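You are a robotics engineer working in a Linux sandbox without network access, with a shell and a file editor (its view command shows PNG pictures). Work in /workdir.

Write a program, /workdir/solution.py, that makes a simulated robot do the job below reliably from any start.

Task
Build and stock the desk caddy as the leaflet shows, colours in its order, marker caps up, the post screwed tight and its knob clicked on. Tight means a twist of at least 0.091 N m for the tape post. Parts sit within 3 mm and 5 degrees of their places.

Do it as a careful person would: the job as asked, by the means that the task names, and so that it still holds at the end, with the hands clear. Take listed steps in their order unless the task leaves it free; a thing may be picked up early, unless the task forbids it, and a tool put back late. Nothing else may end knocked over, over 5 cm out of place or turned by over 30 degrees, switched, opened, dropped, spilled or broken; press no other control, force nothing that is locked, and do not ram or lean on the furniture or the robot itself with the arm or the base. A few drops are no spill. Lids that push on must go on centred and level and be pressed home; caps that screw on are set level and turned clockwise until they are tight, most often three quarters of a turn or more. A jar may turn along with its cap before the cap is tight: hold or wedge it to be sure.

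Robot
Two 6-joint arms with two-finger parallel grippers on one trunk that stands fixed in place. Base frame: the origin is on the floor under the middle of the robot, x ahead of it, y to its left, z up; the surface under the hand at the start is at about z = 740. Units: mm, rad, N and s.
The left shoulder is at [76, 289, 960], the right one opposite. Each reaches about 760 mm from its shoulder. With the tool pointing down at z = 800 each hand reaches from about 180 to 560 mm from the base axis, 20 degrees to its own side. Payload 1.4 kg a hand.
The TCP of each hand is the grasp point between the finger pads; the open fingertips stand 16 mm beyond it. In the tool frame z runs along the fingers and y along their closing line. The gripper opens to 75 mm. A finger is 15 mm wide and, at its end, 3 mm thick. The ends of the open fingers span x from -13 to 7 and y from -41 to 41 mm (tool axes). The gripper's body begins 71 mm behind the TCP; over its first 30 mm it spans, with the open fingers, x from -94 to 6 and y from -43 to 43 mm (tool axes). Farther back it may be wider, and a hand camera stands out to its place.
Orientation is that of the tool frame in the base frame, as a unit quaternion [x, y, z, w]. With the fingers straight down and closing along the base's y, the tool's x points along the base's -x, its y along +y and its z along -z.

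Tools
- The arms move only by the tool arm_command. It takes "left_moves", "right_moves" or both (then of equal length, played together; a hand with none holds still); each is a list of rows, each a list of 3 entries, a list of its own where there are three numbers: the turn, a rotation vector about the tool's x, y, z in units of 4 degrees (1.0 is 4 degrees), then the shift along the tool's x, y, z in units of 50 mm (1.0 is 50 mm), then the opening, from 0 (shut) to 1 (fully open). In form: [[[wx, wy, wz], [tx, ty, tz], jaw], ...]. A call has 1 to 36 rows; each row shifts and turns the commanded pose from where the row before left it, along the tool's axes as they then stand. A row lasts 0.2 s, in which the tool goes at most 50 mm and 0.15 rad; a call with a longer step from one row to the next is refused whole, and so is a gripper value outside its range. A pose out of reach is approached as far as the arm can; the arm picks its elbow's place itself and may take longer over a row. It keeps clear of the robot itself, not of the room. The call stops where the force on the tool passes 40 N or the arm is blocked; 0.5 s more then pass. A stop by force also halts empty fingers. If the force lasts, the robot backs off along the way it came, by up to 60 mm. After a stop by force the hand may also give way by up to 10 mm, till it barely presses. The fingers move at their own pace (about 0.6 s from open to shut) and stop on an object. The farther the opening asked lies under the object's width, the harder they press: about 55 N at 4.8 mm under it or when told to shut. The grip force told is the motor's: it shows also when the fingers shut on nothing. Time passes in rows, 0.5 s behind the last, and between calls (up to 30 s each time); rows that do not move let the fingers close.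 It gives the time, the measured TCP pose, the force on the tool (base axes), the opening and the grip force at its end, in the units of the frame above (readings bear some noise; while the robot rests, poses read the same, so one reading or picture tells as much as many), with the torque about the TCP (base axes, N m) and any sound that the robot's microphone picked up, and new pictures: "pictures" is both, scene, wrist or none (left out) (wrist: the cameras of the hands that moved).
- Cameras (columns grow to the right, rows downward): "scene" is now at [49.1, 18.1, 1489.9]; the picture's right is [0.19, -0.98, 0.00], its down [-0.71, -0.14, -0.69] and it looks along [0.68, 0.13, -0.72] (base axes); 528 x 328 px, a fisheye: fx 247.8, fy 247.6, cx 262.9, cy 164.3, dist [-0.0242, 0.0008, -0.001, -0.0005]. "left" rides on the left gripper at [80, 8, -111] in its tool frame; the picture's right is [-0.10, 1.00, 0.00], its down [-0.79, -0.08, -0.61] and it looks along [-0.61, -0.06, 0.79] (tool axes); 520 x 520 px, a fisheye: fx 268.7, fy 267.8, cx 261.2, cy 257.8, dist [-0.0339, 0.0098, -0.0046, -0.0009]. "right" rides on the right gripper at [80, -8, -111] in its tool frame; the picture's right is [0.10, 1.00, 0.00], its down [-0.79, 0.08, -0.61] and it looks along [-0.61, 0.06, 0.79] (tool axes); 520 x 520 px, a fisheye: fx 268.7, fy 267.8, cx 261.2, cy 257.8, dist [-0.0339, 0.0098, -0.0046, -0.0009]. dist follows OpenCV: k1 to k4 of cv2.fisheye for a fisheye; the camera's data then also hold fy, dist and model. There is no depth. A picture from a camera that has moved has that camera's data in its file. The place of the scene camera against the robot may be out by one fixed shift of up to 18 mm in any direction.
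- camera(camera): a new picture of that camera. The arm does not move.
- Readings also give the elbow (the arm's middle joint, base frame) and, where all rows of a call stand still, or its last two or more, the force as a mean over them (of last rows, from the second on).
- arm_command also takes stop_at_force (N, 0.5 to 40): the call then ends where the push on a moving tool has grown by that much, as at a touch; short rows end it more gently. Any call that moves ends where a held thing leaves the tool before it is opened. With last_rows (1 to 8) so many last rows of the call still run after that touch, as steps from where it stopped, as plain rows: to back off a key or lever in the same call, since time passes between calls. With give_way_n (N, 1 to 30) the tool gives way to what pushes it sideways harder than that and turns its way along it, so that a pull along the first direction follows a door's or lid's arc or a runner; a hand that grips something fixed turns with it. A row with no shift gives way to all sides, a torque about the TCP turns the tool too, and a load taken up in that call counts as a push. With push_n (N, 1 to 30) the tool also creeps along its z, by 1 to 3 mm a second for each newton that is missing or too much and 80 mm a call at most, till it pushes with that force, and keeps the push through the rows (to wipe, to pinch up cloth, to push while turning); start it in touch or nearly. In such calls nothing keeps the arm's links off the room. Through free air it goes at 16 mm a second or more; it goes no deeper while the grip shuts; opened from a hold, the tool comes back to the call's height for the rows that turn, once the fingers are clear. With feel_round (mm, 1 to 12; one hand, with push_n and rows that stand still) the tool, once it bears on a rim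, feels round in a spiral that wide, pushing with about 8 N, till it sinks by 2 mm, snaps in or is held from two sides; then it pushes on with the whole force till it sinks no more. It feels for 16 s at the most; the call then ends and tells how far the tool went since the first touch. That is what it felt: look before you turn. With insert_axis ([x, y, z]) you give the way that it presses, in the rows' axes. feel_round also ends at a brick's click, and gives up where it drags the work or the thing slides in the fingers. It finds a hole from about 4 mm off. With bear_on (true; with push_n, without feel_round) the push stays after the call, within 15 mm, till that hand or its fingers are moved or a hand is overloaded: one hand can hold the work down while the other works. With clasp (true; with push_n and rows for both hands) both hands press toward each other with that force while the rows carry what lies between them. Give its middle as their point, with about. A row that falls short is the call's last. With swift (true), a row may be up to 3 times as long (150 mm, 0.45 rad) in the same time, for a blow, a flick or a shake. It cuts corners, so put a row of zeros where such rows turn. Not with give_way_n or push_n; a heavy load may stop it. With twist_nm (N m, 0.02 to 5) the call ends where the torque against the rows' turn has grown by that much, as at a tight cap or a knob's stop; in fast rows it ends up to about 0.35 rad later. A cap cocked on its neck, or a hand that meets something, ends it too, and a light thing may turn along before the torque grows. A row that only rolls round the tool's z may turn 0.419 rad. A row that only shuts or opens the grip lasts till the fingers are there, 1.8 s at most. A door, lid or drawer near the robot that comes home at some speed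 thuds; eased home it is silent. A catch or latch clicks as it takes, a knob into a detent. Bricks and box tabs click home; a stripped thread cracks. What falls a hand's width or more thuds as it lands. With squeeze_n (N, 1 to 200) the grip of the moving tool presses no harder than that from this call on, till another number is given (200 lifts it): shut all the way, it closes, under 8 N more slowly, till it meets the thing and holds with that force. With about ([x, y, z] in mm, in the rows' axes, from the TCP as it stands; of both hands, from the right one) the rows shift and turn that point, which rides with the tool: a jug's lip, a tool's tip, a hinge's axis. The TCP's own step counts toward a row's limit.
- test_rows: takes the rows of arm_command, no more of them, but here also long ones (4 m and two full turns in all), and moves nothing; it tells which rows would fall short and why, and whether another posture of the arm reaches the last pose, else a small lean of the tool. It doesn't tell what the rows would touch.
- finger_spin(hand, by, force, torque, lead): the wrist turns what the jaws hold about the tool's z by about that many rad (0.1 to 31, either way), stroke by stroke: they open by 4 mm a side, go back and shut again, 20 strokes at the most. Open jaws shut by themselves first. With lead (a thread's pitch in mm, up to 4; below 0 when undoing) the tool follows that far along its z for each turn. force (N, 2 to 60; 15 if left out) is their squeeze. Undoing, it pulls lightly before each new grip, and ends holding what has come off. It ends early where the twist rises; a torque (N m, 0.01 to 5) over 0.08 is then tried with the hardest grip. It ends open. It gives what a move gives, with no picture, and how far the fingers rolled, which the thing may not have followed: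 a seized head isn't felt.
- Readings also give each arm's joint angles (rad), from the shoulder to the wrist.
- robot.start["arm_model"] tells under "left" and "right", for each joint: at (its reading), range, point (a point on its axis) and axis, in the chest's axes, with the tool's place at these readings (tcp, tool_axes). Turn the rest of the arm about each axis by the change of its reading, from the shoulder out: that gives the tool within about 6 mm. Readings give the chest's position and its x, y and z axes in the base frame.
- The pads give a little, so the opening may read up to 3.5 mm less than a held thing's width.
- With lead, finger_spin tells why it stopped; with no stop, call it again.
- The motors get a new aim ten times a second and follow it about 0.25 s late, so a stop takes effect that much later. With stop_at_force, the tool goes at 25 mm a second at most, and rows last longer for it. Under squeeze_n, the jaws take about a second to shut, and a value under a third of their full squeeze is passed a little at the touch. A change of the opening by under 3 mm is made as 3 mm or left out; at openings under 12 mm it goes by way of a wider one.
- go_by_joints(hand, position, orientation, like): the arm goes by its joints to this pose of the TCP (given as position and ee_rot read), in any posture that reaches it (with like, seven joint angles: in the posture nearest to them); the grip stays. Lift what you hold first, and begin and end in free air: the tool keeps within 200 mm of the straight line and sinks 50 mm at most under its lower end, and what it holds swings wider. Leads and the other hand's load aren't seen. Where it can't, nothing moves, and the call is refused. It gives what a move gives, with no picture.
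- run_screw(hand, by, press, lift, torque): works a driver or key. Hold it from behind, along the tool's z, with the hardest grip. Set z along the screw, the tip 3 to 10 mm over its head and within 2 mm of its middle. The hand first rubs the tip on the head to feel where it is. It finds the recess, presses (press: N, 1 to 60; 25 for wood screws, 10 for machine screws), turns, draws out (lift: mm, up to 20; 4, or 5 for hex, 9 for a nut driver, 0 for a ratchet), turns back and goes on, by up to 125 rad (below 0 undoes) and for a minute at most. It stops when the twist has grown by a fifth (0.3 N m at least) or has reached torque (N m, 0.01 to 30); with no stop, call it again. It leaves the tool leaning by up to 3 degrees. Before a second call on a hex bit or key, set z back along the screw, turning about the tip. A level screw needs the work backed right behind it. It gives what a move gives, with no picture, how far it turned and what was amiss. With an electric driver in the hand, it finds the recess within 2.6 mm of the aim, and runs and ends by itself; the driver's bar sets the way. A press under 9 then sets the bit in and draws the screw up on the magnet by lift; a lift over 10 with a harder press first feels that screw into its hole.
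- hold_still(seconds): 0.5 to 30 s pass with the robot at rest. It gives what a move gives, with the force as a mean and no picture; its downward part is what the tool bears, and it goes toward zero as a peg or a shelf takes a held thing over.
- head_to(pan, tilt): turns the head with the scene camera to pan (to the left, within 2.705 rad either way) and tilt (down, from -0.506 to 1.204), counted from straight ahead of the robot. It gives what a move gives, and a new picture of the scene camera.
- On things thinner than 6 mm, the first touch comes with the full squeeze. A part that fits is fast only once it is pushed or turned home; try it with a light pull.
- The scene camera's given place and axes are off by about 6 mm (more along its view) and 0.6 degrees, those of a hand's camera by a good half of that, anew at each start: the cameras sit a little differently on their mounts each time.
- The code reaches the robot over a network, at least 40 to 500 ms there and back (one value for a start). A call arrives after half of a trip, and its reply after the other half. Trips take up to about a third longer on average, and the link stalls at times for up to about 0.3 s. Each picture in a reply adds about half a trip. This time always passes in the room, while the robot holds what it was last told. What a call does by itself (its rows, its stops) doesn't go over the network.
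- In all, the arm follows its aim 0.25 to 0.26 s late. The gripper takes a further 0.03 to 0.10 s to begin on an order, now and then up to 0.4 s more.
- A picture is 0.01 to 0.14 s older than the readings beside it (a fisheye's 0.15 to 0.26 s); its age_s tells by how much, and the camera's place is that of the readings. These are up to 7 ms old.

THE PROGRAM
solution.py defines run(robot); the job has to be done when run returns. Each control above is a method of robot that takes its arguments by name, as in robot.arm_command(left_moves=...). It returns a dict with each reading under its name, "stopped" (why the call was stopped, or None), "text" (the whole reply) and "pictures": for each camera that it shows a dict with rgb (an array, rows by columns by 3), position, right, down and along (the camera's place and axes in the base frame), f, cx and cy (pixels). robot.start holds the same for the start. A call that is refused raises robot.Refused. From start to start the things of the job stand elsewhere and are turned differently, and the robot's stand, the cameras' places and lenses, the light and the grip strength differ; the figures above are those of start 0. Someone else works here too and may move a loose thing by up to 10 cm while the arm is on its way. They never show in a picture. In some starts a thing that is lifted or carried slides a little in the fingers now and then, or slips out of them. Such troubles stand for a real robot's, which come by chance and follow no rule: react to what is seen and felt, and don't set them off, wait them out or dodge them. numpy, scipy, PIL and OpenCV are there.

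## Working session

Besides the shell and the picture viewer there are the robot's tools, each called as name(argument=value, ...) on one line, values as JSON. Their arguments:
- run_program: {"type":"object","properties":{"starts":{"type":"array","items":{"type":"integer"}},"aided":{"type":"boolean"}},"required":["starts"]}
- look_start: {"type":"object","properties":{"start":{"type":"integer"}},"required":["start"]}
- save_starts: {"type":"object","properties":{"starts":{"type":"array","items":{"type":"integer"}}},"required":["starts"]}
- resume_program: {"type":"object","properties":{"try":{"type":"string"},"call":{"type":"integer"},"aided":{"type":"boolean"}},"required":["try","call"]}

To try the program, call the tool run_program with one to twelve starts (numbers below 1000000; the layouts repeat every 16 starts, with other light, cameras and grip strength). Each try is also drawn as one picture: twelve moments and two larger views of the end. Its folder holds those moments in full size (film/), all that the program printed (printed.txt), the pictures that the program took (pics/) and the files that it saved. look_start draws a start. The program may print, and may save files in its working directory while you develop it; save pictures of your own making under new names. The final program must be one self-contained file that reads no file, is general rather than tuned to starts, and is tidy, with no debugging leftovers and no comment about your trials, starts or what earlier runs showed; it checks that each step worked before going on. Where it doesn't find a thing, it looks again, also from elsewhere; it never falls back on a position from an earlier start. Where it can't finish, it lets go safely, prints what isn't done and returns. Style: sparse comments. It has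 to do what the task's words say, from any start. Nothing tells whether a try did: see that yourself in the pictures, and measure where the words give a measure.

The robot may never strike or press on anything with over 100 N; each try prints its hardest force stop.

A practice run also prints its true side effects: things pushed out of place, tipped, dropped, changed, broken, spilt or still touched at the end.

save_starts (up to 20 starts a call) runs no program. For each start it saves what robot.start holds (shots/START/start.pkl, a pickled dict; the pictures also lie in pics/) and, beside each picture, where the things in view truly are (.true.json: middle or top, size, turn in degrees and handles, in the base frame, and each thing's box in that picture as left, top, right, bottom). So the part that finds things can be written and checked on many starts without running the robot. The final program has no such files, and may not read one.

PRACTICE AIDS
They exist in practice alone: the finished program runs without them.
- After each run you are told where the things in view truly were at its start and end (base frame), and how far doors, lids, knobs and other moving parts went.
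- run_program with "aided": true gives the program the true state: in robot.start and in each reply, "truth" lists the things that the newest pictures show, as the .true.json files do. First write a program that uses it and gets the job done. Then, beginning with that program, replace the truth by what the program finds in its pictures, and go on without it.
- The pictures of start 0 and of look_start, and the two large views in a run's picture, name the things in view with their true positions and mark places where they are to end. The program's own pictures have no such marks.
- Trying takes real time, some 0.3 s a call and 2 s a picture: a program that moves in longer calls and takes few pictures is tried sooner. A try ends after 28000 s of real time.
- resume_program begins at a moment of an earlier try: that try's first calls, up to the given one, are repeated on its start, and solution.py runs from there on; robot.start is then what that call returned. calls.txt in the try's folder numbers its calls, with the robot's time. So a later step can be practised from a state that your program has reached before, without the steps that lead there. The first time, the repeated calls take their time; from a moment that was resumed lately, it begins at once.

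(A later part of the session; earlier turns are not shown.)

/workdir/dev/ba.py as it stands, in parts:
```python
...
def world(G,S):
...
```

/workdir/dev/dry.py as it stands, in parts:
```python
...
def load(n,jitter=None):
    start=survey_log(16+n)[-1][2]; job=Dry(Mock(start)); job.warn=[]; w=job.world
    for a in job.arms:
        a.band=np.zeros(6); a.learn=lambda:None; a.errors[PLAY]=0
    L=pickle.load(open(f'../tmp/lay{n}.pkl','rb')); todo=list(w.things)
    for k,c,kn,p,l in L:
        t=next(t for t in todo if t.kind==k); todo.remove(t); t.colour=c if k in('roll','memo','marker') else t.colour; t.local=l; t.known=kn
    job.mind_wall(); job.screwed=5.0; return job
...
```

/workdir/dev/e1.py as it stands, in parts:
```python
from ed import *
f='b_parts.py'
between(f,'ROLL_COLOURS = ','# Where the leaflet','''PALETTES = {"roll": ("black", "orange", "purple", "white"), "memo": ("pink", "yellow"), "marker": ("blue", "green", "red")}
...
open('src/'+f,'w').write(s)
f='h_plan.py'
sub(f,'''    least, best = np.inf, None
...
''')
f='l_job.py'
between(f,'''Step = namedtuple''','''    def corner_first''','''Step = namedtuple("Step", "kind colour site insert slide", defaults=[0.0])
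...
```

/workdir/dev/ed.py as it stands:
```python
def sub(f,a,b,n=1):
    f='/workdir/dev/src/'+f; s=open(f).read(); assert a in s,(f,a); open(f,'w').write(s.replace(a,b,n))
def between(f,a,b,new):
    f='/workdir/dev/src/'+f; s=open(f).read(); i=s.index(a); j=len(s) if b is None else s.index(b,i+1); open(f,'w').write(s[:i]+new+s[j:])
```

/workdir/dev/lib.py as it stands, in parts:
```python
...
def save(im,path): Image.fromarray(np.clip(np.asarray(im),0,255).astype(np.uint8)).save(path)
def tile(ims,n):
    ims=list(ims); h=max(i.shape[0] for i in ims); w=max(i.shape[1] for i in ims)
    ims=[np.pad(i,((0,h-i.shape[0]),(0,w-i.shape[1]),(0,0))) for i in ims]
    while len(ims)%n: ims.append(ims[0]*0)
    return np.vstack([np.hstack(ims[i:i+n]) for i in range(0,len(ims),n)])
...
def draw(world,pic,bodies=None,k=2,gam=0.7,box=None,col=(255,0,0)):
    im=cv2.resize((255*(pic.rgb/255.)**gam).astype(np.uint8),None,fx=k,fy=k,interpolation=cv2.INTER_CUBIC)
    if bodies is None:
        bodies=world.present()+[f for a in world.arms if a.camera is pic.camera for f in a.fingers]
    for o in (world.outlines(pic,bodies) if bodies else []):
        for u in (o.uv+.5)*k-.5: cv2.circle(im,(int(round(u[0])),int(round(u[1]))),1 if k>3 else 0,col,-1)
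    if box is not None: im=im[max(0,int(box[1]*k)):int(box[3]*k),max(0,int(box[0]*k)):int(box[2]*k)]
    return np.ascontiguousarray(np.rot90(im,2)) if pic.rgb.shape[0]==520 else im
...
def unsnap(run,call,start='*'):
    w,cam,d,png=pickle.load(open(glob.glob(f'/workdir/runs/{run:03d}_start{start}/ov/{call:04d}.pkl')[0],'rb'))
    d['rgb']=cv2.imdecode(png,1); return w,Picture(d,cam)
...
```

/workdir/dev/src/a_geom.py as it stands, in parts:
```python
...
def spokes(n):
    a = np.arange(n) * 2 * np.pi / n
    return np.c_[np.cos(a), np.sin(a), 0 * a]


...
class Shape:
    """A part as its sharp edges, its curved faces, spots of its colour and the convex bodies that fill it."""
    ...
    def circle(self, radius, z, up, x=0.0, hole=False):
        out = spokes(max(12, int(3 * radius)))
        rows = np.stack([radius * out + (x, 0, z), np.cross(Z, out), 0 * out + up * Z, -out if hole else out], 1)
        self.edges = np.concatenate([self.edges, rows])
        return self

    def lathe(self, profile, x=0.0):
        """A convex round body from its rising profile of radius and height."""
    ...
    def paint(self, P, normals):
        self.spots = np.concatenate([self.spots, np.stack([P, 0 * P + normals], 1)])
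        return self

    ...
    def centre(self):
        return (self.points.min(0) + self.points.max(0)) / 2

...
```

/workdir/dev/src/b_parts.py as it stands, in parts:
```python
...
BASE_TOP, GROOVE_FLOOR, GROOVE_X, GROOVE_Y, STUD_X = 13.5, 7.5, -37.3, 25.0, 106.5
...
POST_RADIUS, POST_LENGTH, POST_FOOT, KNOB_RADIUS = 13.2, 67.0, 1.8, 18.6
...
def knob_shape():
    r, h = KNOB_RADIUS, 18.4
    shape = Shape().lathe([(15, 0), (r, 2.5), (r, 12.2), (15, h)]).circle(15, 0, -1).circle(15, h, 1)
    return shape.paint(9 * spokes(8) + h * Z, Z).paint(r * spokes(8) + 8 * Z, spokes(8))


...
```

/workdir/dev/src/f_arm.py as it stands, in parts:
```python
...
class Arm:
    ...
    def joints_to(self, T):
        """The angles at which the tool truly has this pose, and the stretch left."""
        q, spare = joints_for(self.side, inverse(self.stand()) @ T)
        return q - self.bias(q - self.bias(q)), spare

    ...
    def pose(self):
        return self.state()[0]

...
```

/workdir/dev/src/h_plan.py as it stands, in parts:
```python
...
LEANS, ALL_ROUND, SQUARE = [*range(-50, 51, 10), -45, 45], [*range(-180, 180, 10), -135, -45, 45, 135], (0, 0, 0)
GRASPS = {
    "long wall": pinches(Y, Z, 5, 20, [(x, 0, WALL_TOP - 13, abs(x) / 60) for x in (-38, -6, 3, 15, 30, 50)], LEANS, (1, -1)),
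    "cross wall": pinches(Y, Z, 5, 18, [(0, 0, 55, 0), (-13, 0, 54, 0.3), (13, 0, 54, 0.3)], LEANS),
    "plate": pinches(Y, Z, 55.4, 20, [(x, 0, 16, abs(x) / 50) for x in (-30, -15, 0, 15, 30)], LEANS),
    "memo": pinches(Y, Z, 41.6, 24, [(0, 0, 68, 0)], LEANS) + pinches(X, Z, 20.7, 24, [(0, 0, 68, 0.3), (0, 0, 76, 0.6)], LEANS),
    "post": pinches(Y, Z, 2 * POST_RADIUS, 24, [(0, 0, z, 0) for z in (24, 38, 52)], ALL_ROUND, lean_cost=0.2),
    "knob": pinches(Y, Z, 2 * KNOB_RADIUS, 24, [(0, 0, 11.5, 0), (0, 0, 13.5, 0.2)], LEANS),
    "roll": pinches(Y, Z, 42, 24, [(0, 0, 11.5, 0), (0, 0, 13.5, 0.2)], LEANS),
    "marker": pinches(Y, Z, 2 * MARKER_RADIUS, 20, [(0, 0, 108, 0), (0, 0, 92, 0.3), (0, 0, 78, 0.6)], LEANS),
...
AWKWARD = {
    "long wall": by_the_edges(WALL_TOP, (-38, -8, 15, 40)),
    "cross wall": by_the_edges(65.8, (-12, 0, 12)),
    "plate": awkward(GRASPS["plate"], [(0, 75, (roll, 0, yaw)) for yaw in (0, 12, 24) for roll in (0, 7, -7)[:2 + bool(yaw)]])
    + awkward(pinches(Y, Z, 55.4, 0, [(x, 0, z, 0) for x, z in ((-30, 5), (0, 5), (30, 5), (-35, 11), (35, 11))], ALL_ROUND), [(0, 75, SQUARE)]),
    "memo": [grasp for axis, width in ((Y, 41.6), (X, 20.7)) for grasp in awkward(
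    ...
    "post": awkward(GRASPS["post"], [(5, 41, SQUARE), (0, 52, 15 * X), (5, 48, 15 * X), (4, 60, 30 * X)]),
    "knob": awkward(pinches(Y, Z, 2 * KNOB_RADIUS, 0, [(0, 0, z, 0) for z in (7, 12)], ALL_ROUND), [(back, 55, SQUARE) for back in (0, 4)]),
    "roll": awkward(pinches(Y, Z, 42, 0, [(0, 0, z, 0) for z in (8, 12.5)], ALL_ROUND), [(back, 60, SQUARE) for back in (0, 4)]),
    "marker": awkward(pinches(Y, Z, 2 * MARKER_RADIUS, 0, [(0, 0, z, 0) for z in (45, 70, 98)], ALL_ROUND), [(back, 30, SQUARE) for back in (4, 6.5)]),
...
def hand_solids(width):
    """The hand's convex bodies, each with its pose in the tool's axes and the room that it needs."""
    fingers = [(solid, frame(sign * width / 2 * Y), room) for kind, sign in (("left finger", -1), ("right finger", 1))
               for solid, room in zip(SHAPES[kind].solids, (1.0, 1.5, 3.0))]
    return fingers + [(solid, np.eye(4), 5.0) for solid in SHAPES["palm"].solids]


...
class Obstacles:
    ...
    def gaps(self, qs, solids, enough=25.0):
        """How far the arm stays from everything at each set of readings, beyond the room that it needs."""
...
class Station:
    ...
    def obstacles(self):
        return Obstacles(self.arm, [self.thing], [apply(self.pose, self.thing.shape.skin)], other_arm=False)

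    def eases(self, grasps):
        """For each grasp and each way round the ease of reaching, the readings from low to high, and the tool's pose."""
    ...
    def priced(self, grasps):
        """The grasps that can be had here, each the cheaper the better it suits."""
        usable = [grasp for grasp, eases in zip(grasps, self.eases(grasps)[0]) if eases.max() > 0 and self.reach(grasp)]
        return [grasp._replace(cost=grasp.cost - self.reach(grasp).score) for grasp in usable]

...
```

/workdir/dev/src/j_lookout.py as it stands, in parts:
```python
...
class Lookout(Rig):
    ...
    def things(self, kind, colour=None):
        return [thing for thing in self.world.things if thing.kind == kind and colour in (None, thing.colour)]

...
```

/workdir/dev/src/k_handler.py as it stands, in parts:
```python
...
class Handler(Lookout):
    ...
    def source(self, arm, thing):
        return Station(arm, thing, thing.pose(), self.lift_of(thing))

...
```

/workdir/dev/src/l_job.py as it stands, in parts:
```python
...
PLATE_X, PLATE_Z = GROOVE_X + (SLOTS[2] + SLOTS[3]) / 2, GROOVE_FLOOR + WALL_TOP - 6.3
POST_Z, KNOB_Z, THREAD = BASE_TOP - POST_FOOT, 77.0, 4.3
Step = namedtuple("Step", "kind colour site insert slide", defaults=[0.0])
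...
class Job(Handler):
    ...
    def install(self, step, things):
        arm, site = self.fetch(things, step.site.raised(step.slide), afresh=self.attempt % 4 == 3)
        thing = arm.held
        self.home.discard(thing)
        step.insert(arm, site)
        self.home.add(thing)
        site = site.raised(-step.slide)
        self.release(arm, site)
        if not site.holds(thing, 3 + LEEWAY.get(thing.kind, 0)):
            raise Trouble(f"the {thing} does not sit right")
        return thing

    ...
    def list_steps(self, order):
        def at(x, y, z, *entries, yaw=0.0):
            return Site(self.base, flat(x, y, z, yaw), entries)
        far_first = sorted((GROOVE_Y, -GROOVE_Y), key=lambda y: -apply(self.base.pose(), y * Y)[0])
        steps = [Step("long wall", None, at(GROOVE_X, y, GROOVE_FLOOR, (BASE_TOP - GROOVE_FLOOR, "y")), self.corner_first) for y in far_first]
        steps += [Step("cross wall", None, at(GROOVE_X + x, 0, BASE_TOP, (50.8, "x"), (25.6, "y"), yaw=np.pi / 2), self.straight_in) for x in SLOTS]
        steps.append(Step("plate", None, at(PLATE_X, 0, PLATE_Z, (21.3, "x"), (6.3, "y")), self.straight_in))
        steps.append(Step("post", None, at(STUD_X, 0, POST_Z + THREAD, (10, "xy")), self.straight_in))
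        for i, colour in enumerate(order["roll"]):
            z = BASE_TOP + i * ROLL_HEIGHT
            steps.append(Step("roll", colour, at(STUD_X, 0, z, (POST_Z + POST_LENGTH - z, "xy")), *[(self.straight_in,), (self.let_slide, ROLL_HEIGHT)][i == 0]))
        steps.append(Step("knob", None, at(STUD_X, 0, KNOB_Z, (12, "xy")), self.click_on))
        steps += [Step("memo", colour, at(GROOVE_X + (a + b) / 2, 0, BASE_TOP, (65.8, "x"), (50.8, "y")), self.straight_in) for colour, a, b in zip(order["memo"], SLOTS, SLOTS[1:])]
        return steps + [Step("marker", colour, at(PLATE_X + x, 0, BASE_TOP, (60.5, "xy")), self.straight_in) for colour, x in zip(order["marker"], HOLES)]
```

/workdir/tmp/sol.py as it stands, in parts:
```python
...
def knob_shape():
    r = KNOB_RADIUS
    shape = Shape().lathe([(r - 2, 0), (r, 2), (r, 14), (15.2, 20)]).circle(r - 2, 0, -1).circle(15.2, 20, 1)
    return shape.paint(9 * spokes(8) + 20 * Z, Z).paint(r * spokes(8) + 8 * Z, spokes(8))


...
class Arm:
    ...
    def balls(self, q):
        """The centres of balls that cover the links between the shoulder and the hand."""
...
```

```bash
cd /workdir/dev; export OMP_NUM_THREADS=1; mkdir -p old/src_038; cp src/* old/src_038/; cat > _e.py <<'E'
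from ed import *
sub('b_parts.py','''    r, h = KNOB_RADIUS, 18.4
    shape = Shape().lathe([(15, 0), (r, 2.5), (r, 12.2), (15, h)]).circle(15, 0, -1).circle(15, h, 1)
    return shape.paint(9 * spokes(8) + h * Z, Z).paint(r * spokes(8) + 8 * Z, spokes(8))''','''    r = KNOB_RADIUS
    shape = Shape().lathe([(r - 0.4, 0), (r, 0.8), (r, 10.5), (14.9, 17.4), (5.9, 19.6)])
    shape.circle(r - 0.4, 0, -1).circle(4.1, 0, -1, hole=True).circle(14.9, 17.4, 1)
    return shape.paint(9 * spokes(8) + 19 * Z, Z).paint(11 * spokes(8), -Z).paint(r * spokes(8) + 6 * Z, spokes(8))''')
sub('h_plan.py','[(0, 0, 11.5, 0), (0, 0, 13.5, 0.2)], LEANS),\n    "roll"','[(0, 0, 11, 0), (0, 0, 12, 0.1), (0, 0, 13.5, 0.3)], LEANS),\n    "roll"')
sub('l_job.py','POST_Z, KNOB_Z, THREAD = BASE_TOP - POST_FOOT, 77.0, 4.3','POST_Z, THREAD = BASE_TOP - POST_FOOT, 4.3')
sub('l_job.py','at(STUD_X, 0, KNOB_Z, (12, "xy"))','at(STUD_X, 0, POST_Z + POST_LENGTH, (10.5, "xy"))')
sub('l_job.py','self.attempt % 4 == 3','self.attempt % 3 == 2')
E
python _e.py; grep -n KNOB_Z src/*; cat > f2.py <<'E'
from lib import *
_,tag,job=pickle.load(open('/workdir/runs/038_start52/ck_0510.pkl','rb'))
t=job.things('roll','purple')[0]; arm=job.arms[1]; print(arm.name,t.pose()[:3,3])
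t.local[:3,3]=(730.3,-216.7,740)
S=job.source(arm,t); G=GRASPS['roll']+AWKWARD['roll']
E,Q,T=S.eases(G)
for g,e,q in zip(G,E,Q):
    lean=np.degrees(np.arccos(-g.tool[2,2]))
    if 44<lean<61 and g.tool[0,3]<0 and (g.slack or g in GRASPS['roll']) if False else (44<lean<61 and g.tool[0,3]<0 and g.slack):
        i=np.argmax(e); print(round(lean),g.tool[:3,3],g.slack,'ease %.2f'%e[i],'gaps',S.obstacles.gaps(q[i],hand_solids(g.opening),5.0), 'spare',arm.joints_to(T[0,0]*0+S.pose@S.symmetries[i]@g.tool)[1])
E
python f2.py; sed -n 1,144p src/f_arm.py
```

```text
right [ 729.99 -212.83  739.63]
60 [-6.06  0.   11.5 ] 3.0 ease 1.15 gaps [-34.07 -20.07  -6.07] spare 49.47456212141242
60 [-9.53  0.   13.5 ] 3.0 ease 1.15 gaps [-32.07 -18.07  -6.18] spare 53.06812083561795
50 [-5.36  0.   12.5 ] 3.0 ease 0.64 gaps [-13.73  -7.53  -4.09] spare 21.676000902714577
50 [-8.43  0.   15.07] 3.0 ease 0.74 gaps [-10.43  -3.94  -3.64] spare 24.798389969869845
45 [-4.95  0.   12.95] 3.0 ease 0.06 gaps [-8.23 -5.86 -6.59] spare 4.697319333085602
45 [-7.78  0.   15.78] 3.0 ease 0.15 gaps [-5.25 -5.48 -5.55] spare 7.5204546484305865
60 [-6.06  0.   16.  ] 3.0 ease 1.15 gaps [-29.57 -15.57  -6.03] spare 49.92912505725718
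60 [-9.53  0.   18.  ] 3.0 ease 1.15 gaps [-27.57 -13.57  -6.18] spare 53.506706881091134
50 [-5.36  0.   17.  ] 3.0 ease 0.64 gaps [-10.84  -4.64  -4.3 ] spare 21.82532242908883
50 [-8.43  0.   19.57] 3.0 ease 0.74 gaps [-9.64 -4.23 -4.3 ] spare 24.925085132836955
45 [-4.95  0.   17.45] 3.0 ease 0.05 gaps [-6.32 -5.55 -5.63] spare 4.724803216270516
45 [-7.78  0.   20.28] 3.0 ease 0.14 gaps [-5.33 -5.48 -5.55] spare 7.523051136790627
# ---------------------------------------------------------------- the arms

FRICTION_BAND = np.array([4.6, 14.5, 8, 5.3, 7.2, 7.4]) * 1e-3
STIFFNESS = np.array([80.0, 80, 80, 40, 15, 15])
OFFSETS, FLEX, PLAY, STAND, WANDER = (slice(6 * i, 6 * i + 6) for i in range(5))
WANDER_SPREAD = np.array([0.08, 0.05, 0.05, 0.1, 0.08, 0.08]) * DEG
BALL_RADIUS = 48.0
BALL = Solid(BALL_RADIUS * unit(grid(*[(-1, 0, 1)] * 3)))


def read_pose(reply, name):
    return frame(reply[name + "_position"], Rotation.from_quat(reply[name + "_ee_rot"]).as_matrix())


def camera_pose(data):
    u, _, vt = np.linalg.svd(np.array([data["right"], data["down"], data["along"]], float).T)
    return frame(data["position"], u @ vt)


class Arm:
    """Where a hand truly is: its joint readings, corrected by errors that the pictures reveal."""

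    def __init__(self, world, name, start):
        self.world, self.name, self.side = world, name, 1 if name == "left" else -1
        self.errors = np.zeros(30)
        self.errors[FLEX] = np.array([0, 0.04, 0.04, 0.5, 0.9, 0]) * DEG
        self.errors[PLAY] = np.array([-0.16, -0.04, 0, 0, -0.04, -0.05]) * DEG
        self.at = world.enrol(self, np.r_[np.array([1, 1, 1, 2.5, 2, 2.5, 0, 0.06, 0.08, 0.25, 0.6, 0.5]) * DEG,
                                          np.full(6, 0.03 * DEG), loose(9, 9, 0.5, 0.01), WANDER_SPREAD])
        self.lag, self.push, self.trim, self.band = np.zeros(6), np.zeros(6), np.zeros(6), FRICTION_BAND
        self.command, self.jaw, self.held, self.grasp, self.berth = read_pose(start, name), FULL_OPENING, None, None, 2.0
        self.q = self.aim = joints_for(self.side, self.command)[0]
        mount = inverse(read_pose(start, name)) @ camera_pose(start["pictures"][name])
        self.camera = Body(world, "camera", None, self, mount, loose(2.8, 2.8, 0.35, 0.35))
        self.fingers = [Body(world, kind, None, self, np.eye(4)) for kind in ("left finger", "right finger")]
        self.palm = Body(world, "palm", None, self, np.eye(4))
        self.read(start)
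        world.arms.append(self)

    def read(self, reply):
        q = joints_for(self.side, read_pose(reply, self.name))[0]
        self.lag = np.clip(self.lag + (q - self.q) / 0.003, -1, 1)
        self.unsettle(np.exp(-np.maximum(np.abs(q - self.q) - 0.001, 0) / 0.02))
        self.q, self.width = q, reply[self.name + "_gripper_width"]
        self.force, self.torque = np.array(reply[self.name + "_force"]), np.array(reply[self.name + "_wrist_torque"])
        self.grip = reply[self.name + "_grip_force"]  #D
        for finger, sign in zip(self.fingers, (-1, 1)):
            finger.local = frame(sign * self.width / 2 * Y)
        self.cached = None

    def unsettle(self, kept, more=1.0):
        at = slice(self.at.start + WANDER.start, self.at.stop)
        self.errors[WANDER] *= kept
        self.world.forget(at, kept * np.ones(6), more * WANDER_SPREAD * np.sqrt(1 - kept ** 2))
        self.cached = None

    def nudge(self, d):
        self.errors += d
        self.cached = None

    def stand(self):
        return frame(shoulder(self.side)) @ motion(self.errors[STAND]) @ frame(-shoulder(self.side))

    def bias(self, q):
        return self.errors[OFFSETS] + self.errors[FLEX] * joint_loads(self.side, q)

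    def true_pose(self, q):
        return self.stand() @ linkage(self.side, q + self.bias(q))[0]

    def joints_to(self, T):
        """The angles at which the tool truly has this pose, and the stretch left."""
        q, spare = joints_for(self.side, inverse(self.stand()) @ T)
        return q - self.bias(q - self.bias(q)), spare

    def state(self):
        if self.cached is None:
            loads = joint_loads(self.side, self.q)
            T, points, axes = linkage(self.side, self.angles() + self.bias(self.q))
            stand = self.stand()
            points, axes = apply(stand, points), axes @ stand[:3, :3].T
            J = np.r_[np.cross(points, axes).T, axes.T]
            self.cached = stand @ T, np.c_[J, J * loads, J * self.lag, adjoint(frame(shoulder(self.side))), J]
        return self.cached

    def pose(self):
        return self.state()[0]

    def jacobian(self):
        J = np.zeros((6, len(self.world.covariance)))
        J[:, self.at] = self.state()[1]
        return J

    def balls(self, q):
        """The centres of balls that cover the links between the shoulder and the hand."""
        _, P, axes = linkage(self.side, q + self.bias(q))
        elbow, wrist, hand = P[..., 2, :], P[..., 3, :], P[..., 4, :]
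        bend = elbow + FOREARM[0] * spin(2, -self.side * q[..., 0]) @ spin(1, q[..., 1] + q[..., 2]) @ X
        centres = [P[..., 1, :] + t * (elbow - P[..., 1, :]) for t in (0.4, 0.6, 0.8, 1)] + [wrist, hand]
        centres += [wrist + t * (bend - wrist) for t in (0.2, 0.4, 0.6, 0.8, 1)] + [hand + 58 * self.side * axes[..., 4, :]]
        return apply(self.stand(), np.stack(centres, -2))

    def solids(self):
        """The convex bodies of the whole arm, each with its owner and pose."""
        hand = [(body, solid, body.pose()) for body in self.fingers + [self.palm] for solid in body.shape.solids]
        return hand + [(self, BALL, frame(centre)) for centre in self.balls(self.q)]

    def blockers(self, picture):
        if picture.camera is self.camera:
            return [entry + (1.5,) for entry in self.solids() if entry[0] is not self and entry[1] not in CAMERA_SOLIDS]
        return [entry + (4.0,) for entry in self.solids()]

    def angles(self):
        """The readings, corrected by the joints' present play."""
        return self.q + self.errors[PLAY] * self.lag + self.errors[WANDER]

    def lead(self, qs, newtons=0.0):
        """The poses to command so that the joints go through these angles in spite of play and friction, pressing down if held up."""
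        poses, last = [], self.angles()
        for q in qs:
            self.push = np.where(np.abs(q - last) > 0.0007, np.sign(q - last), 0.6 * self.push)
            self.aim, last = q - self.errors[PLAY] * np.where(np.abs(self.push) == 1, self.push, self.lag) - self.errors[WANDER], q
            T, points, axes = linkage(self.side, q)
            strain = newtons * np.cross(axes, points - T[:3, 3])[:, 2] / 1000 / STIFFNESS
            poses.append(linkage(self.side, np.clip(self.aim + self.band * self.push + self.trim + strain, JOINT_LOW, JOINT_HIGH))[0])
        return poses

    def learn(self):
        """Adapts the allowance for friction to where a free move has ended."""
        with open("learn.pkl", "ab") as f: pickle.dump((LOG["calls"], self.side, self.aim, self.q, self.push, self.band, self.trim), f)  #D
        miss = np.clip(self.aim - self.q, -0.01, 0.01) * (np.abs(self.push) == 1)
        self.band = np.clip(self.band + 0.04 * miss * self.push, 0.5 * FRICTION_BAND, 2 * FRICTION_BAND)
        self.trim += 0.04 * miss

    def rows(self, poses):
        """The rows that take the command through these poses."""
        rows = []
        for T in poses:
            start, step = self.command, twist(inverse(self.command) @ T)
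            count = int(max(norm(step[:3]) / 49, norm(step[3:]) / 0.147)) + 1
            for k in range(count):
                following = blend(start, T, (k + 1) / count)
                step, self.command = twist(inverse(self.command) @ following), following
                rows.append([(step[3:] / (4 * DEG)).tolist(), (step[:3] / 50).tolist(), self.jaw / FULL_OPENING])
        return rows
```

```bash
cd /workdir/dev; export OMP_NUM_THREADS=1; cat > f2.py <<'E'
from lib import *
_,tag,job=pickle.load(open('/workdir/runs/038_start52/ck_0510.pkl','rb'))
t=job.things('roll','purple')[0]; arm=job.arms[1]; print(arm.name,t.pose()[:3,3],job.world.back_wall)
for x in job.world.things:
    if x.parent is None: print(x,x.centre(),end='; ')
print()
t.local[:3,3]=(730.3,-216.7,740)
S=job.source(arm,t); G=[g for g in AWKWARD['roll'] if g.slack and g.tool[0,3]<-7 and 19<g.tool[2,3]<21 and 44<np.degrees(np.arccos(-g.tool[2,2]))<51]
E,Q,T=S.eases(G)
for g,e,q in zip(G,E,Q):
    for i in np.flatnonzero(e>0):
        so=hand_solids(g.opening); O=S.obstacles; b=arm.balls(q[i])
        print(round(np.degrees(np.arccos(-g.tool[2,2]))),i,'ease %.2f'%e[i],'balls',(O.tree.query(b)[0].min(1)-53),'solids',np.array([O.gaps(q[i,:1],[s],9.0)[0] for s in so]))
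E
python f2.py
```

```text
right [ 729.99 -212.83  739.63] 777.9003932564127
leaflet [681.86  51.44 872.9 ]; base [479.5   22.85 752.18]; knob [ 314.69 -271.65  749.49]; pink memo [329.45 204.86 778.79]; yellow memo [607.84 337.58 777.98]; orange roll [ 381.58 -241.31  747.39]; white roll [ 611.15 -267.58  747.09]; purple roll [ 729.99 -212.82  747.13]; black roll [ 281.12 -134.36  747.44]; long rack [331.33  55.61 748.19]; cross rack [508.26 335.52 747.5 ]; marker rack [ 511.44 -212.67  757.92]; 
50 0 ease 0.72 balls [ 7.05 11.11 17.41] solids [ 3.55  7.05  7.05  3.53 -2.38 -5.69  3.39  7.05 -1.46  7.05  7.05]
50 1 ease 0.74 balls [30.91 33.67 38.38] solids [ 3.55  7.6   9.    3.53  3.3  -3.87  4.1   9.   -9.64  1.18  9.  ]
50 2 ease 0.40 balls [53.33 55.24 57.74] solids [  3.54   9.     8.22   3.53   7.6   -1.52   4.97   9.   -11.1    2.08   9.  ]
50 23 ease 0.33 balls [-16.93 -11.47  -3.25] solids [-16.93 -16.93 -16.93 -16.93 -16.93 -16.93 -16.93 -16.93 -16.93 -16.93 -16.93]
45 0 ease 0.12 balls [-0.37  4.85  8.63] solids [-0.37 -0.37 -0.37 -0.37 -2.4  -5.53 -0.37 -0.37 -0.37 -0.37 -0.37]
45 1 ease 0.14 balls [22.89 26.17 29.  ] solids [ 3.59  7.59  9.    3.57  1.58 -5.33  2.16  9.   -1.46  9.    9.  ]
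```

```bash
cd /workdir/runs; grep -H -A3 -E "TROUBLE the .* is not where it was" 0[23]*/log.txt | grep -E "find again" | sed -E 's/\/log.txt-/ /' | cut -c1-130 | tail -40
```

```text
032_start6 [522] find again black roll (0.3) (1.0 0.0 0.0 602.3 0.0 1.0 0.0 -289.3 0.0 0.0 1.0 740.0)
034_start3 [509] find again purple roll (0.5) (1.0 0.0 0.0 422.4 0.0 1.0 0.0 -171.5 0.0 0.0 1.0 740.0)
035_start11 [309] find again base (0.3) (-0.1 1.0 0.0 530.3 -1.0 -0.1 0.0 -21.0 0.0 0.0 1.0 740.0)
036_start11 [631] find again knob (0.5) (1.0 0.0 0.0 667.2 0.0 1.0 0.0 -445.6 0.0 0.0 1.0 740.0)
036_start11 [651] find again knob (0.5) (1.0 0.0 0.0 667.7 0.0 1.0 0.0 -453.9 0.0 0.0 1.0 740.0)
036_start11 [671] find again knob (0.5) (1.0 0.0 0.0 667.4 0.0 1.0 0.0 -453.2 0.0 0.0 1.0 740.0)
036_start11 [691] find again knob (0.5) (1.0 0.0 0.0 668.2 0.0 1.0 0.0 -452.5 0.0 0.0 1.0 740.0)
036_start11 [709] find again knob (0.5) (1.0 0.0 0.0 670.3 0.0 1.0 0.0 -452.9 0.0 0.0 1.0 740.0)
036_start11 [729] find again knob (0.5) (1.0 0.0 0.0 670.0 0.0 1.0 0.0 -449.2 0.0 0.0 1.0 740.0)
036_start11 [747] find again knob (0.5) (1.0 0.0 0.0 671.4 0.0 1.0 0.0 -443.5 0.0 0.0 1.0 740.0)
036_start11 [765] find again knob (0.5) (1.0 0.0 0.0 670.8 0.0 1.0 0.0 -451.6 0.0 0.0 1.0 740.0)
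037_start38 [440] find again cross wall (0.1 0.1 0.1 0.1 0.1 0.1 0.1 0.1 0.1 0.1 0.1 0.1 0.0 0.0 0.0) False
037_start38 [474] find again cross wall (0.0 0.0 0.0 0.0 0.0 0.0 0.0 0.0 0.0 -0.0 -0.0) False
037_start39 [110] find again base (0.2 0.1 0.1 0.1) (0.1 1.0 0.0 545.3 -1.0 0.1 0.0 -85.3 0.0 0.0 1.0 740.0)
037_start39 [141] find again base (0.2 0.1 0.1 0.1) (0.1 1.0 0.0 545.1 -1.0 0.1 0.0 -87.2 0.0 0.0 1.0 740.0)
037_start39 [160] find again base (0.2 0.1 0.1 0.1) (0.1 1.0 0.0 545.4 -1.0 0.1 0.0 -86.1 0.0 0.0 1.0 740.0)
037_start39 [179] find again base (0.2 0.1 0.1 0.1) (0.0 1.0 0.0 544.7 -1.0 0.0 0.0 -86.7 0.0 0.0 1.0 740.0)
037_start39 [221] find again base (0.2 0.1 0.1 0.1) (0.0 1.0 0.0 545.3 -1.0 0.0 0.0 -86.1 0.0 0.0 1.0 740.0)
037_start39 [242] find again base (0.2 0.1 0.1 0.1) (0.1 1.0 0.0 544.9 -1.0 0.1 0.0 -87.7 0.0 0.0 1.0 740.0)
037_start39 [530] find again plate (0.3 0.2 0.2 0.3) (-0.4 -0.9 0.0 349.3 0.9 -0.4 0.2 164.4 -0.2 0.1 1.0 749.1)
037_start39 [551] find again plate (0.3 0.2 0.2 0.3) (-0.4 -0.9 0.0 349.8 0.9 -0.4 0.2 164.2 -0.2 0.1 1.0 749.2)
037_start39 [572] find again plate (0.4 0.2 0.2 0.4) (-0.5 -0.9 -0.0 347.8 0.9 -0.4 0.2 163.3 -0.2 0.1 1.0 751.1)
037_start39 [595] find again plate (0.3 0.2 0.2 0.3) (-0.4 -0.9 0.0 348.1 0.9 -0.4 0.2 164.4 -0.2 0.1 1.0 748.8)
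038_start50 [602] find again white roll (0.6) (1.0 0.0 0.0 281.5 -0.0 1.0 0.0 -438.6 0.0 0.0 1.0 740.0)
038_start54 [582] find again orange roll (0.6) (-1.0 0.0 0.0 289.6 -0.0 -1.0 0.0 -92.5 0.0 0.0 1.0 740.0)
038_start55 [616] find again black roll (0.3) (1.0 -0.0 0.0 415.0 0.0 1.0 0.0 -237.1 0.0 0.0 1.0 740.0)
038_start56 [534] find again purple roll (0.6) (1.0 -0.0 0.0 375.5 0.0 1.0 0.0 -304.2 0.0 0.0 1.0 740.0)
038_start63 [233] find again post (0.5) (0.0 -1.0 0.0 534.8 0.0 0.0 1.0 -360.7 -1.0 -0.0 0.0 753.2)
```

```bash
cd /workdir/dev; cat src/j_lookout.py; cat src/i_rig.py
```

```text
# ---------------------------------------------------------------- keeping track of things

SURVEY = (((340, 430, 960), 10, 0, 0), ((470, 400, 960), -15, 22, 10), ((440, 170, 990), 15, 20, -10), ((330, 170, 950), -35, 0, 0))
LANDMARKS = ("leaflet", "base", "long rack", "cross rack", "marker rack", "plate")
LOOKOUTS = grid((300, 520), (-420, -140, 140, 420), [TABLE])
IN_RACK = loose(0.5, 0.1, 0.5, 0.3)
RACKS = {
    "long wall": ("long rack", "teal", grid([0], LONG_RACK, [RACK_FLOOR]), (11.3, "y")),
    "cross wall": ("cross rack", "cream", grid([0], CROSS_RACK, [RACK_FLOOR]), (11.0, "xy")),
    "marker": ("marker rack", PALETTES["marker"], grid(MARKER_RACK, [0], [RACK_FLOOR]), (30.3, "xy")),
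}


class Site(namedtuple("Site", "parent local entries", defaults=[()])):
    """A place for a thing, on another or on the table. Its entries are the heights over it at which the thing
    has to find its way in, each with the directions in which the fit is close."""

    @property
    def top(self):
        return self.entries[0][0] if self.entries else 0.0

    def pose(self):
        return self.local if self.parent is None else self.parent.pose() @ self.local

    def axes(self):
        return (np.eye(4) if self.parent is None else self.parent.pose()) @ frame(self.local[:3, 3])

    def off_by(self, offsets):
        """The poses of a thing that is off this place by some motions, given in upright axes."""
        return self.axes() @ offsets @ frame(R=self.local[:3, :3])

    def offset(self, thing):
        return inverse(self.axes()) @ thing.pose() @ frame(R=self.local[:3, :3].T)

    def raised(self, height):
        return Site(self.parent, shifted(self.local, height * Z), [(entry - height, way) for entry, way in self.entries])

    def turned(self, symmetry):
        return self._replace(local=self.local @ symmetry)

    def error(self, thing):
        """How far a thing is from here, in mm and degrees."""
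        offsets = inverse(self.pose() @ SYMMETRIES[thing.kind]) @ thing.pose()
        offset = offsets[np.argmax(offsets[:, 0, 0])]
        tilt = angle_between(offset[:3, 2], Z) if len(offsets) > 2 else norm(rotvec(offset[:3, :3]))
        return norm(apply(offset, thing.shape.centre) - thing.shape.centre), tilt / DEG

    def holds(self, thing, mm=3.0, degrees=5.0):
        return thing.known and np.all(np.less(self.error(thing), (mm, degrees)))


def seen(thing):
    """Whether the last picture shows a thing beyond doubt. Shade hides colours, but a groove has the edges of a wall."""
    match = thing.match
    if (match is None or match.share < 0.2) and any(seen(part) and part.match.count > 40 for part in thing.family()[1:]):
        return True
    return match is not None and match.fits and (match.colour > 0.08 or match.edges > 0.6 and thing.kind != "long wall")


class Lookout(Rig):
    def __init__(self, robot):
        super().__init__(robot)
        add, self.berths = self.world.add, {}
        for kind, colour in (("leaflet", "white"), ("base", "wood"), ("plate", "wood"), ("post", "wood"), ("knob", "teal"),
                             *[("memo", PALETTES["memo"])] * 2, *[("roll", PALETTES["roll"] + ("grey",))] * 4):
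            add(kind, colour)
        for kind, (rack, colour, places, entry) in RACKS.items():
            rack = add(rack, "grey")
            self.berths[kind] = [Site(rack, frame(place) @ turn, [entry]) for place in places for turn in SPINS[::12 if kind == "long wall" else 24]]
            for place in places:
                add(kind, colour, rack, frame(place), IN_RACK)
        self.base, rack = self.things("base")[0], self.things("long rack")[0]
        self.berths["cross wall"] += [Site(rack, frame(place), [(11.3, "y")]) for place in grid((-50, 50), LONG_RACK, [RACK_FLOOR])]

    def things(self, kind, colour=None):
        return [thing for thing in self.world.things if thing.kind == kind and colour in (None, thing.colour)]

    def look(self, arm=None):
        picture = super().look(arm)
        for thing in self.world.things:
            if thing.parent is None and thing.match and thing.match.share > 0.7:
                thing.misses = 0 if thing.match.fits or thing.match.colour > 0.3 else thing.misses + 1
                if thing.misses: note("    miss", thing, thing.match, thing.misses, "far", norm(thing.centre() - picture.eye))  #D
        return picture

    def survey(self):
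        """Finds all things; gives the pictures taken."""
        for arm in self.arms:
            self.step_aside(arm)
        pictures = [self.look()]
        self.find_missing(pictures, LANDMARKS)
        self.world.look(pictures[0])
        self.mind_wall()
        for arm in self.arms:
            for view, arm.jaw in zip(SURVEY, (FULL_OPENING, 35, 35, FULL_OPENING)):
                self.travel(arm, tool_pose(arm.side, *view))
                pictures.append(self.look(arm))
            self.step_aside(arm)
        if not self.find_missing(pictures, USUAL_RESTS):
            pictures += [picture for point in LOOKOUTS for picture in self.inspect(point, 1)]
            if not self.find_missing(pictures, USUAL_RESTS):
                raise Trouble("not found: " + ", ".join(thing.kind for thing in self.world.things if not thing.known))
        self.mind_wall()
        for wall in self.things("long wall"):
            self.read_slots(wall, pictures)
        search = Search(self.world, pictures)
        for kind, colours in PALETTES.items():
            search.name_colours(self.things(kind), colours)
        return pictures

    def mind_wall(self):
        """The leaflet's stand backs on the wall of the room."""
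        leaflet = self.things("leaflet")[0]
        self.world.back_wall = leaflet.pose()[0, 3] + LEAFLET_DEPTH if leaflet.known else WORK_AREA[1][0] - 150

    def read_slots(self, wall, pictures):
        if not Search(self.world, pictures).face_right(wall):
            Search(self.world, pictures + self.inspect(wall.centre(), 4)).face_right(wall)

    def find_missing(self, pictures, kinds):
        search = Search(self.world, pictures)
        for kind in sorted(kinds, key=(LANDMARKS + ("memo", "knob", "post", "roll")).index):
            if not all(thing.known for thing in self.things(kind)):
                search.find(self.things(kind))
                note("find", kind, np.array(search.last) * 100)  #D
        return all(thing.known for thing in self.world.things)

    def read_leaflet(self, pictures):
        """The order of the colours of each kind."""
        leaflet = self.things("leaflet")[0]
        for _ in range(3):
            search = Search(self.world, pictures)
            readings = {kind: search.read_order(leaflet, DRAWN[kind], colours) for kind, colours in PALETTES.items()}
            note("leaflet", readings)  #D
            if min(clearness for _, clearness in readings.values()) > 0.1:
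                return {kind: order for kind, (order, _) in readings.items()}
            pictures = pictures + self.inspect(apply(leaflet.pose() @ LEAFLET_PLANE, (20, 90, 0)))
        raise Trouble("the leaflet can't be read")

    def keep_track(self):
        """Follows up loose things that no longer show where they were."""
        self.look()
        for thing in self.world.present():
            if thing.parent is None and thing.misses >= 2:
                thing.loosen(loose(4, 0, 0, 3))
                self.inspect(thing.centre(), 1)
                note("check", thing, thing.match)  #D
                if not seen(thing):
                    try:
                        self.find_again(thing)
                    except Trouble:
                        thing.known, thing.misses = True, -1000

    def views(self, point, count):
        """Free hands, and poses in which their cameras see a place from different sides."""
        turns = np.array([tool_pose(1, (0, 0, 0), yaw, lean) for yaw in range(-180, 180, 20) for lean in (0, 20, 40)])
        options = []
        for arm in self.arms:
            if not arm.held:
                eye = arm.camera.local[:3, 3]
                tools = np.concatenate([shifted(turns, point - turns[:, :3, :3] @ (eye + far * unit((-0.3, 0, 0.95)))) for far in (270, 340)])
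                eases, qs = ease(arm, tools)
                use = np.flatnonzero((eases > 0.1) & (tools[:, 2, 3] > TABLE + 140))
                gaps = Obstacles(arm, other_arm=False).gaps(qs[use], hand_solids(FULL_OPENING)) if len(use) else []
                options += [(eases[i] - norm(apply(tools[i], eye) - point) / 150, arm, tools[i], unit(apply(tools[i], eye) - point))
                            for i, gap in zip(use, gaps) if gap > 20]
        chosen = []
        for _ in range(count if options else 0):
            chosen.append(max(options, key=lambda o: o[0] + 3 * min((norm(o[3] - c[3]) for c in chosen), default=0)))
        return sorted([view[1:3] for view in chosen], key=lambda view: view[0].side)

    def inspect(self, point, count=3):
        pictures = []
        for arm, tool in self.views(point, count):
            arm.jaw = FULL_OPENING
            self.travel(arm, tool)
            pictures.append(self.look(arm))
        return pictures

    def find_again(self, thing, sites=()):
        """Looks for a thing that is not where it was: first near there, then all over the table."""
        last = np.append(thing.centre()[:2], TABLE + 20)
        stuck = [site.raised(height).pose() for site in sites for height in np.arange(site.top, 0, -10)]
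        stuck += [shifted(thing.pose(), (TABLE + height - thing.lowest()) * Z) for height in range(0, 81, 8)]
        sites = [*sites, *self.berths.get(thing.kind, [])]
        pictures, thing.known = [], False
        for points, area in (([last], (last[:2] - 150, last[:2] + 150)), (LOOKOUTS, WORK_AREA)):
            for point in points:
                pictures += self.inspect(point, 3 if len(points) == 1 else 1)
            for arm in self.arms:
                self.step_aside(arm)
            pictures.append(self.look())
            search = Search(self.world, pictures)
            search.find_fallen(thing, area, [site.pose() for site in sites if site.parent.known], stuck)
            note("find again", thing, np.array(search.last), thing.known and thing.pose()[:3])  #D
            if thing.known:
                if thing.kind == "long wall":
                    self.read_slots(thing, pictures)
                for site in sites:
                    if site.holds(thing):
                        thing.put(site.parent, site.local, loose(1, 1.5, 1.5, 1.5))
                return
        raise Trouble(f"the {thing} is nowhere to be seen")
# ---------------------------------------------------------------- the robot

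HEAD_TILT = 1.05


def tool_pose(side, place, yaw=0.0, lean=0.0, roll=0.0):
    """A pose of the left hand, or its mirror image for the right: turned, leaning forward and rolled by so many degrees."""
    return frame(np.multiply(place, (1, side, 1)), rot(Z, side * yaw * DEG) @ rot(Y, -lean * DEG) @ rot(X, -side * roll * DEG) @ DOWN)


ASIDE = ((190, 500, 1010), 50)


class Rig:
    """Moves the arms and takes pictures, keeping the estimate up to date."""

    def __init__(self, robot):
        self.robot, self.world = robot, World()
        self.arms = [Arm(self.world, name, robot.start) for name in ("left", "right")]
        self.head, self.sounds = None, ""

    def call(self, tool, **arguments):
        reply = getattr(self.robot, tool)(**arguments)
        odd(tool, reply); record(self, tool, reply)  #D
        self.sounds += str(reply.get("heard")) * ("heard" in reply)
        for arm in self.arms:
            arm.read(reply)
        if reply["stopped"]:
            for arm in self.arms:
                if arm.name + "_moves" in arguments:
                    self.lose_command(arm)
        for arm in self.arms:
            if arm.held and (arm.width < arm.grasp.width / 2 - 1 or "left the tool" in str(reply["stopped"]) and arm.name + "_moves" in arguments):
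                thing, arm.held = arm.held, None
                thing.parent, thing.local, thing.known = None, shifted(thing.pose(), (TABLE - thing.lowest()) * Z), False
                raise Trouble(f"the {thing} has slipped out of the hand")
        return reply

    def lose_command(self, arm):
        """After a stop the robot goes on from about where the hand is."""
        arm.command = linkage(arm.side, arm.q)[0]

    def other(self, arm):
        return self.arms[arm is self.arms[0]]

    def look(self, arm=None):
        """Takes in a picture of a hand's camera, or of the head's."""
        if arm:
            reply = self.call("arm_command", **{arm.name + "_moves": arm.rows([arm.command])}, pictures="wrist")
            picture = Picture(reply["pictures"][arm.name], arm.camera)
        else:
            data = (self.robot.camera(camera="scene") if self.head else self.call("head_to", pan=0, tilt=HEAD_TILT))["pictures"]["scene"]
            self.head = self.head or Body(self.world, "camera", None, None, camera_pose(data), loose(11, 11, 0.6, 0.6))
            picture = Picture(data, self.head)
        snap(self, picture)  #D
        self.world.look(picture)
        show(self, picture)  #D
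        return picture

    def sync(self, arm):
        """Makes the commanded pose exactly known again; the hand has to be in free air."""
        here = linkage(arm.side, np.clip(arm.q + arm.trim, JOINT_LOW + 0.01, JOINT_HIGH - 0.01))[0]
        with suppress(self.robot.Refused):
            self.call("go_by_joints", hand=arm.name, position=here[:3, 3].tolist(), orientation=Rotation.from_matrix(here[:3, :3]).as_quat().tolist())
            arm.command, arm.push = here, np.zeros(6)

    def play(self, arm, rows, **options):
        """Runs rows; False if the robot has stopped them."""
        for i in range(0, len(rows), 36):
            if self.call("arm_command", **{arm.name + "_moves": rows[i:i + 36]}, **options)["stopped"]:
                return False
        return True

    def follow(self, arm, qs, free=True, newtons=0.0):
        """Takes the joints through a series of angles, one row each."""
        done = self.play(arm, arm.rows(arm.lead(qs, newtons)) + arm.rows([arm.command]))
        if done and free and np.abs(arm.aim - arm.q).max() > 0.06:
            note("SHORT", (arm.aim - arm.q) * 1000)  #D
            self.lose_command(arm)
            arm.berth += 4
            return False
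        if done and free:
            arm.learn()
        return done

    def trace(self, arm, tools, free=True, newtons=0.0):
        return self.follow(arm, arm.joints_to(np.array(tools))[0], free, newtons)

    def line(self, arm, tool, stride=12.0, free=True):
        """Moves the tool straight to a pose, slowing down at the end."""
        start = arm.pose()
        step = twist(inverse(start) @ tool)
        length = max(norm(step[:3]), 250 * norm(step[3:]), 0.1)
        left = np.r_[np.arange(9, length, stride)[::-1], 5, 2.5, 1, 0]
        return self.trace(arm, [blend(tool, start, t) for t in left[left < length] / length], free)

    def settle(self, arm, tool):
        for tolerance in (1.5, 2, 3, 6):
            if not self.line(arm, tool, 8):
                break
            note("   settle", arm.pose()[:3, 3] - tool[:3, 3])  #D
            if norm(arm.pose()[:3, 3] - tool[:3, 3]) < tolerance:
                return
        raise Trouble(f"the {arm.name} hand has met something")

    def bodies(self, arm):
        """The convex bodies that go with a hand as it moves."""
        load = carried(arm.held, arm.held.local) if arm.held else []
        return hand_solids(arm.width if arm.held else max(arm.width, arm.jaw)) + load

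    def travel(self, arm, tool, alone=True):
        """Takes the tool to a pose, round everything in the way."""
        if alone:
            self.step_aside(self.other(arm))
        self.sync(arm)
        goal = arm.joints_to(tool)[0]
        path = plan_path(arm, goal, self.bodies(arm))
        if path is None:
            raise Trouble(f"no free way for the {arm.name} hand")
        ending = goal + np.outer((0.45, 0.2, 0.07, 0), np.r_[[arm.angles()], path][-2] - goal)
        if not self.follow(arm, np.r_[path[:-1], ending]):
            raise Trouble(f"the {arm.name} hand was stopped on its way")

    def is_aside(self, arm):
        return norm(arm.pose()[:3, 3] - tool_pose(arm.side, *ASIDE)[:3, 3]) < 40

    def step_aside(self, arm):
        if not self.is_aside(arm):
            self.sync(arm)
            path = plan_path(arm, arm.joints_to(tool_pose(arm.side, *ASIDE))[0], self.bodies(arm))
            if path is None or not self.follow(arm, path):
                raise Trouble(f"the {arm.name} hand can't get out of the way")

    def set_jaw(self, arm, opening, squeeze=200):
        arm.jaw = float(opening)
        self.play(arm, arm.rows([arm.command] * (5 if squeeze < 200 else 2)), squeeze_n=squeeze)

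    def relax(self, arm):
        """Takes the command back to where the hand is, so that it presses on nothing."""
        arm.push = np.zeros(6)
        self.play(arm, arm.rows([linkage(arm.side, arm.q + arm.trim)[0]]))
```

```bash
cd /workdir/dev; export OMP_NUM_THREADS=1; cat > _e.py <<'E'
from ed import *
sub('h_plan.py','''for z in (7, 12)], ALL_ROUND), [(back, 55, SQUARE) for back in (0, 4)]),''','''for z in (7, 12)], ALL_ROUND), [(0, 55, SQUARE), (4, 49, SQUARE), (4, 49, 7 * Z)]),''')
sub('h_plan.py','''for z in (8, 12.5)], ALL_ROUND), [(back, 60, SQUARE) for back in (0, 4)]),''','''for z in (8, 12.5)], ALL_ROUND), [(0, 60, SQUARE), (4, 53, SQUARE), (4, 53, 7 * Z)]),''')
E
python _e.py; cat > f2.py <<'E'
from lib import *
_,tag,job=pickle.load(open('/workdir/runs/038_start52/ck_0510.pkl','rb'))
t=job.things('roll','purple')[0]; arm=job.arms[1]
t0=time.time()
for y in range(-190,-300,-10):
    row=''
    for x in range(700,775,5):
        t.local[:3,3]=(x,y,740); t.known=True
        n=len(job.source(arm,t).priced(GRASPS['roll']+AWKWARD['roll'])); row+='%3d'%n
    print(y,row)
print(time.time()-t0)
E
python f2.py; python build.py /workdir/tmp/sol.py; wc /workdir/tmp/sol.py; cat build.py
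```

```text
-190   0  0  0  0  0  0  0  0  0  0  0  0  0  0  0
-200   0  0  0  0  0  0  0  0  0  0  0  0  0  0  0
-210   3  3  2  3  1  0  0  0  0  0  0  0  0  0  0
-220  19 18 20 19 13 13 11  4  1  1  1  0  0  0  0
-230  27 27 25 21 15 15 13  7  3  1  1  0  0  0  0
-240  27 27 27 21 15 15 13  7  3  2  2  0  0  0  0
-250  27 27 27 22 15 15 15 10  2  1  0  0  0  0  0
-260  27 27 27 22 15 15 15 10  3  3  0  0  0  0  0
-270  27 27 27 25 17 15 15 10  3  2  0  0  0  0  0
-280  27 27 27 25 20 15 15 11  3  3  1  0  0  0  0
-290  27 27 27 25 20 15 15 11  3  3  1  0  0  0  0
69.56731820106506
UNDEFINED self top
/workdir/tmp/sol.py 2436 lines; unused: [] longest 181
  2435  15420 125876 /workdir/tmp/sol.py
import glob,re,sys,py_compile
parts=[]
for f in sorted(glob.glob('/workdir/dev/src/*.py')):
    parts.append('\n'.join(l for l in open(f).read().rstrip().split('\n') if not l.rstrip().endswith('#D')))
s='\n\n\n'.join(parts)+'\n\n\ndef run(robot):\n    Job(robot).run()\n'
s=re.sub(r'\n{4,}','\n\n\n',s)
s=re.sub(r'\n\n\n(    def )',r'\n\n\1',s)
out=sys.argv[1] if len(sys.argv)>1 else '/workdir/solution.py'
open(out,'w').write(s); py_compile.compile(out,'/tmp/x.pyc',doraise=True)
import ast,builtins,symtable
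top=symtable.symtable(s,out,'exec'); names={x.get_name() for x in top.get_symbols() if x.is_assigned() or x.is_imported() or x.is_namespace()}|set(dir(builtins))
used=set()
def walk(t):
    for x in t.get_symbols():
        if x.is_referenced() and (x.is_global() or t is top):
            used.add(x.get_name())
            if x.get_name() not in names: print('UNDEFINED',x.get_name(),t.get_name())
    for c in t.get_children(): walk(c)
walk(top)
print(out,len(s.split('\n')),'lines; unused:',sorted(names-used-set(dir(builtins))-{'run'}), 'longest',max(map(len,s.split('\n'))))
```

```bash
cd /workdir/dev; export OMP_NUM_THREADS=1; ls ../runs/038_start52/ov | grep jpg | awk -F. '$1>=511 && $1<=563' | tr '\n' ' '; cat > f3.py <<'E'
from lib import *
ims=[]
for c in sys.argv[3:]:
    w,pic=unsnap(int(sys.argv[1]),int(c),sys.argv[2]); ims.append(draw(w,pic,[],k=1,gam=0.6))
save(tile(ims,min(3,len(ims))),'../tmp/a.png')
E
python f3.py 38 52 514 517 520 556 558 563
```

```text
0511.jpg 0514.jpg 0517.jpg 0520.jpg 0523.jpg 0526.jpg 0527.jpg 0530.jpg 0533.jpg 0536.jpg 0539.jpg 0540.jpg 0543.jpg 0546.jpg 0549.jpg 0552.jpg 0556.jpg 0558.jpg 0563.jpg 
```

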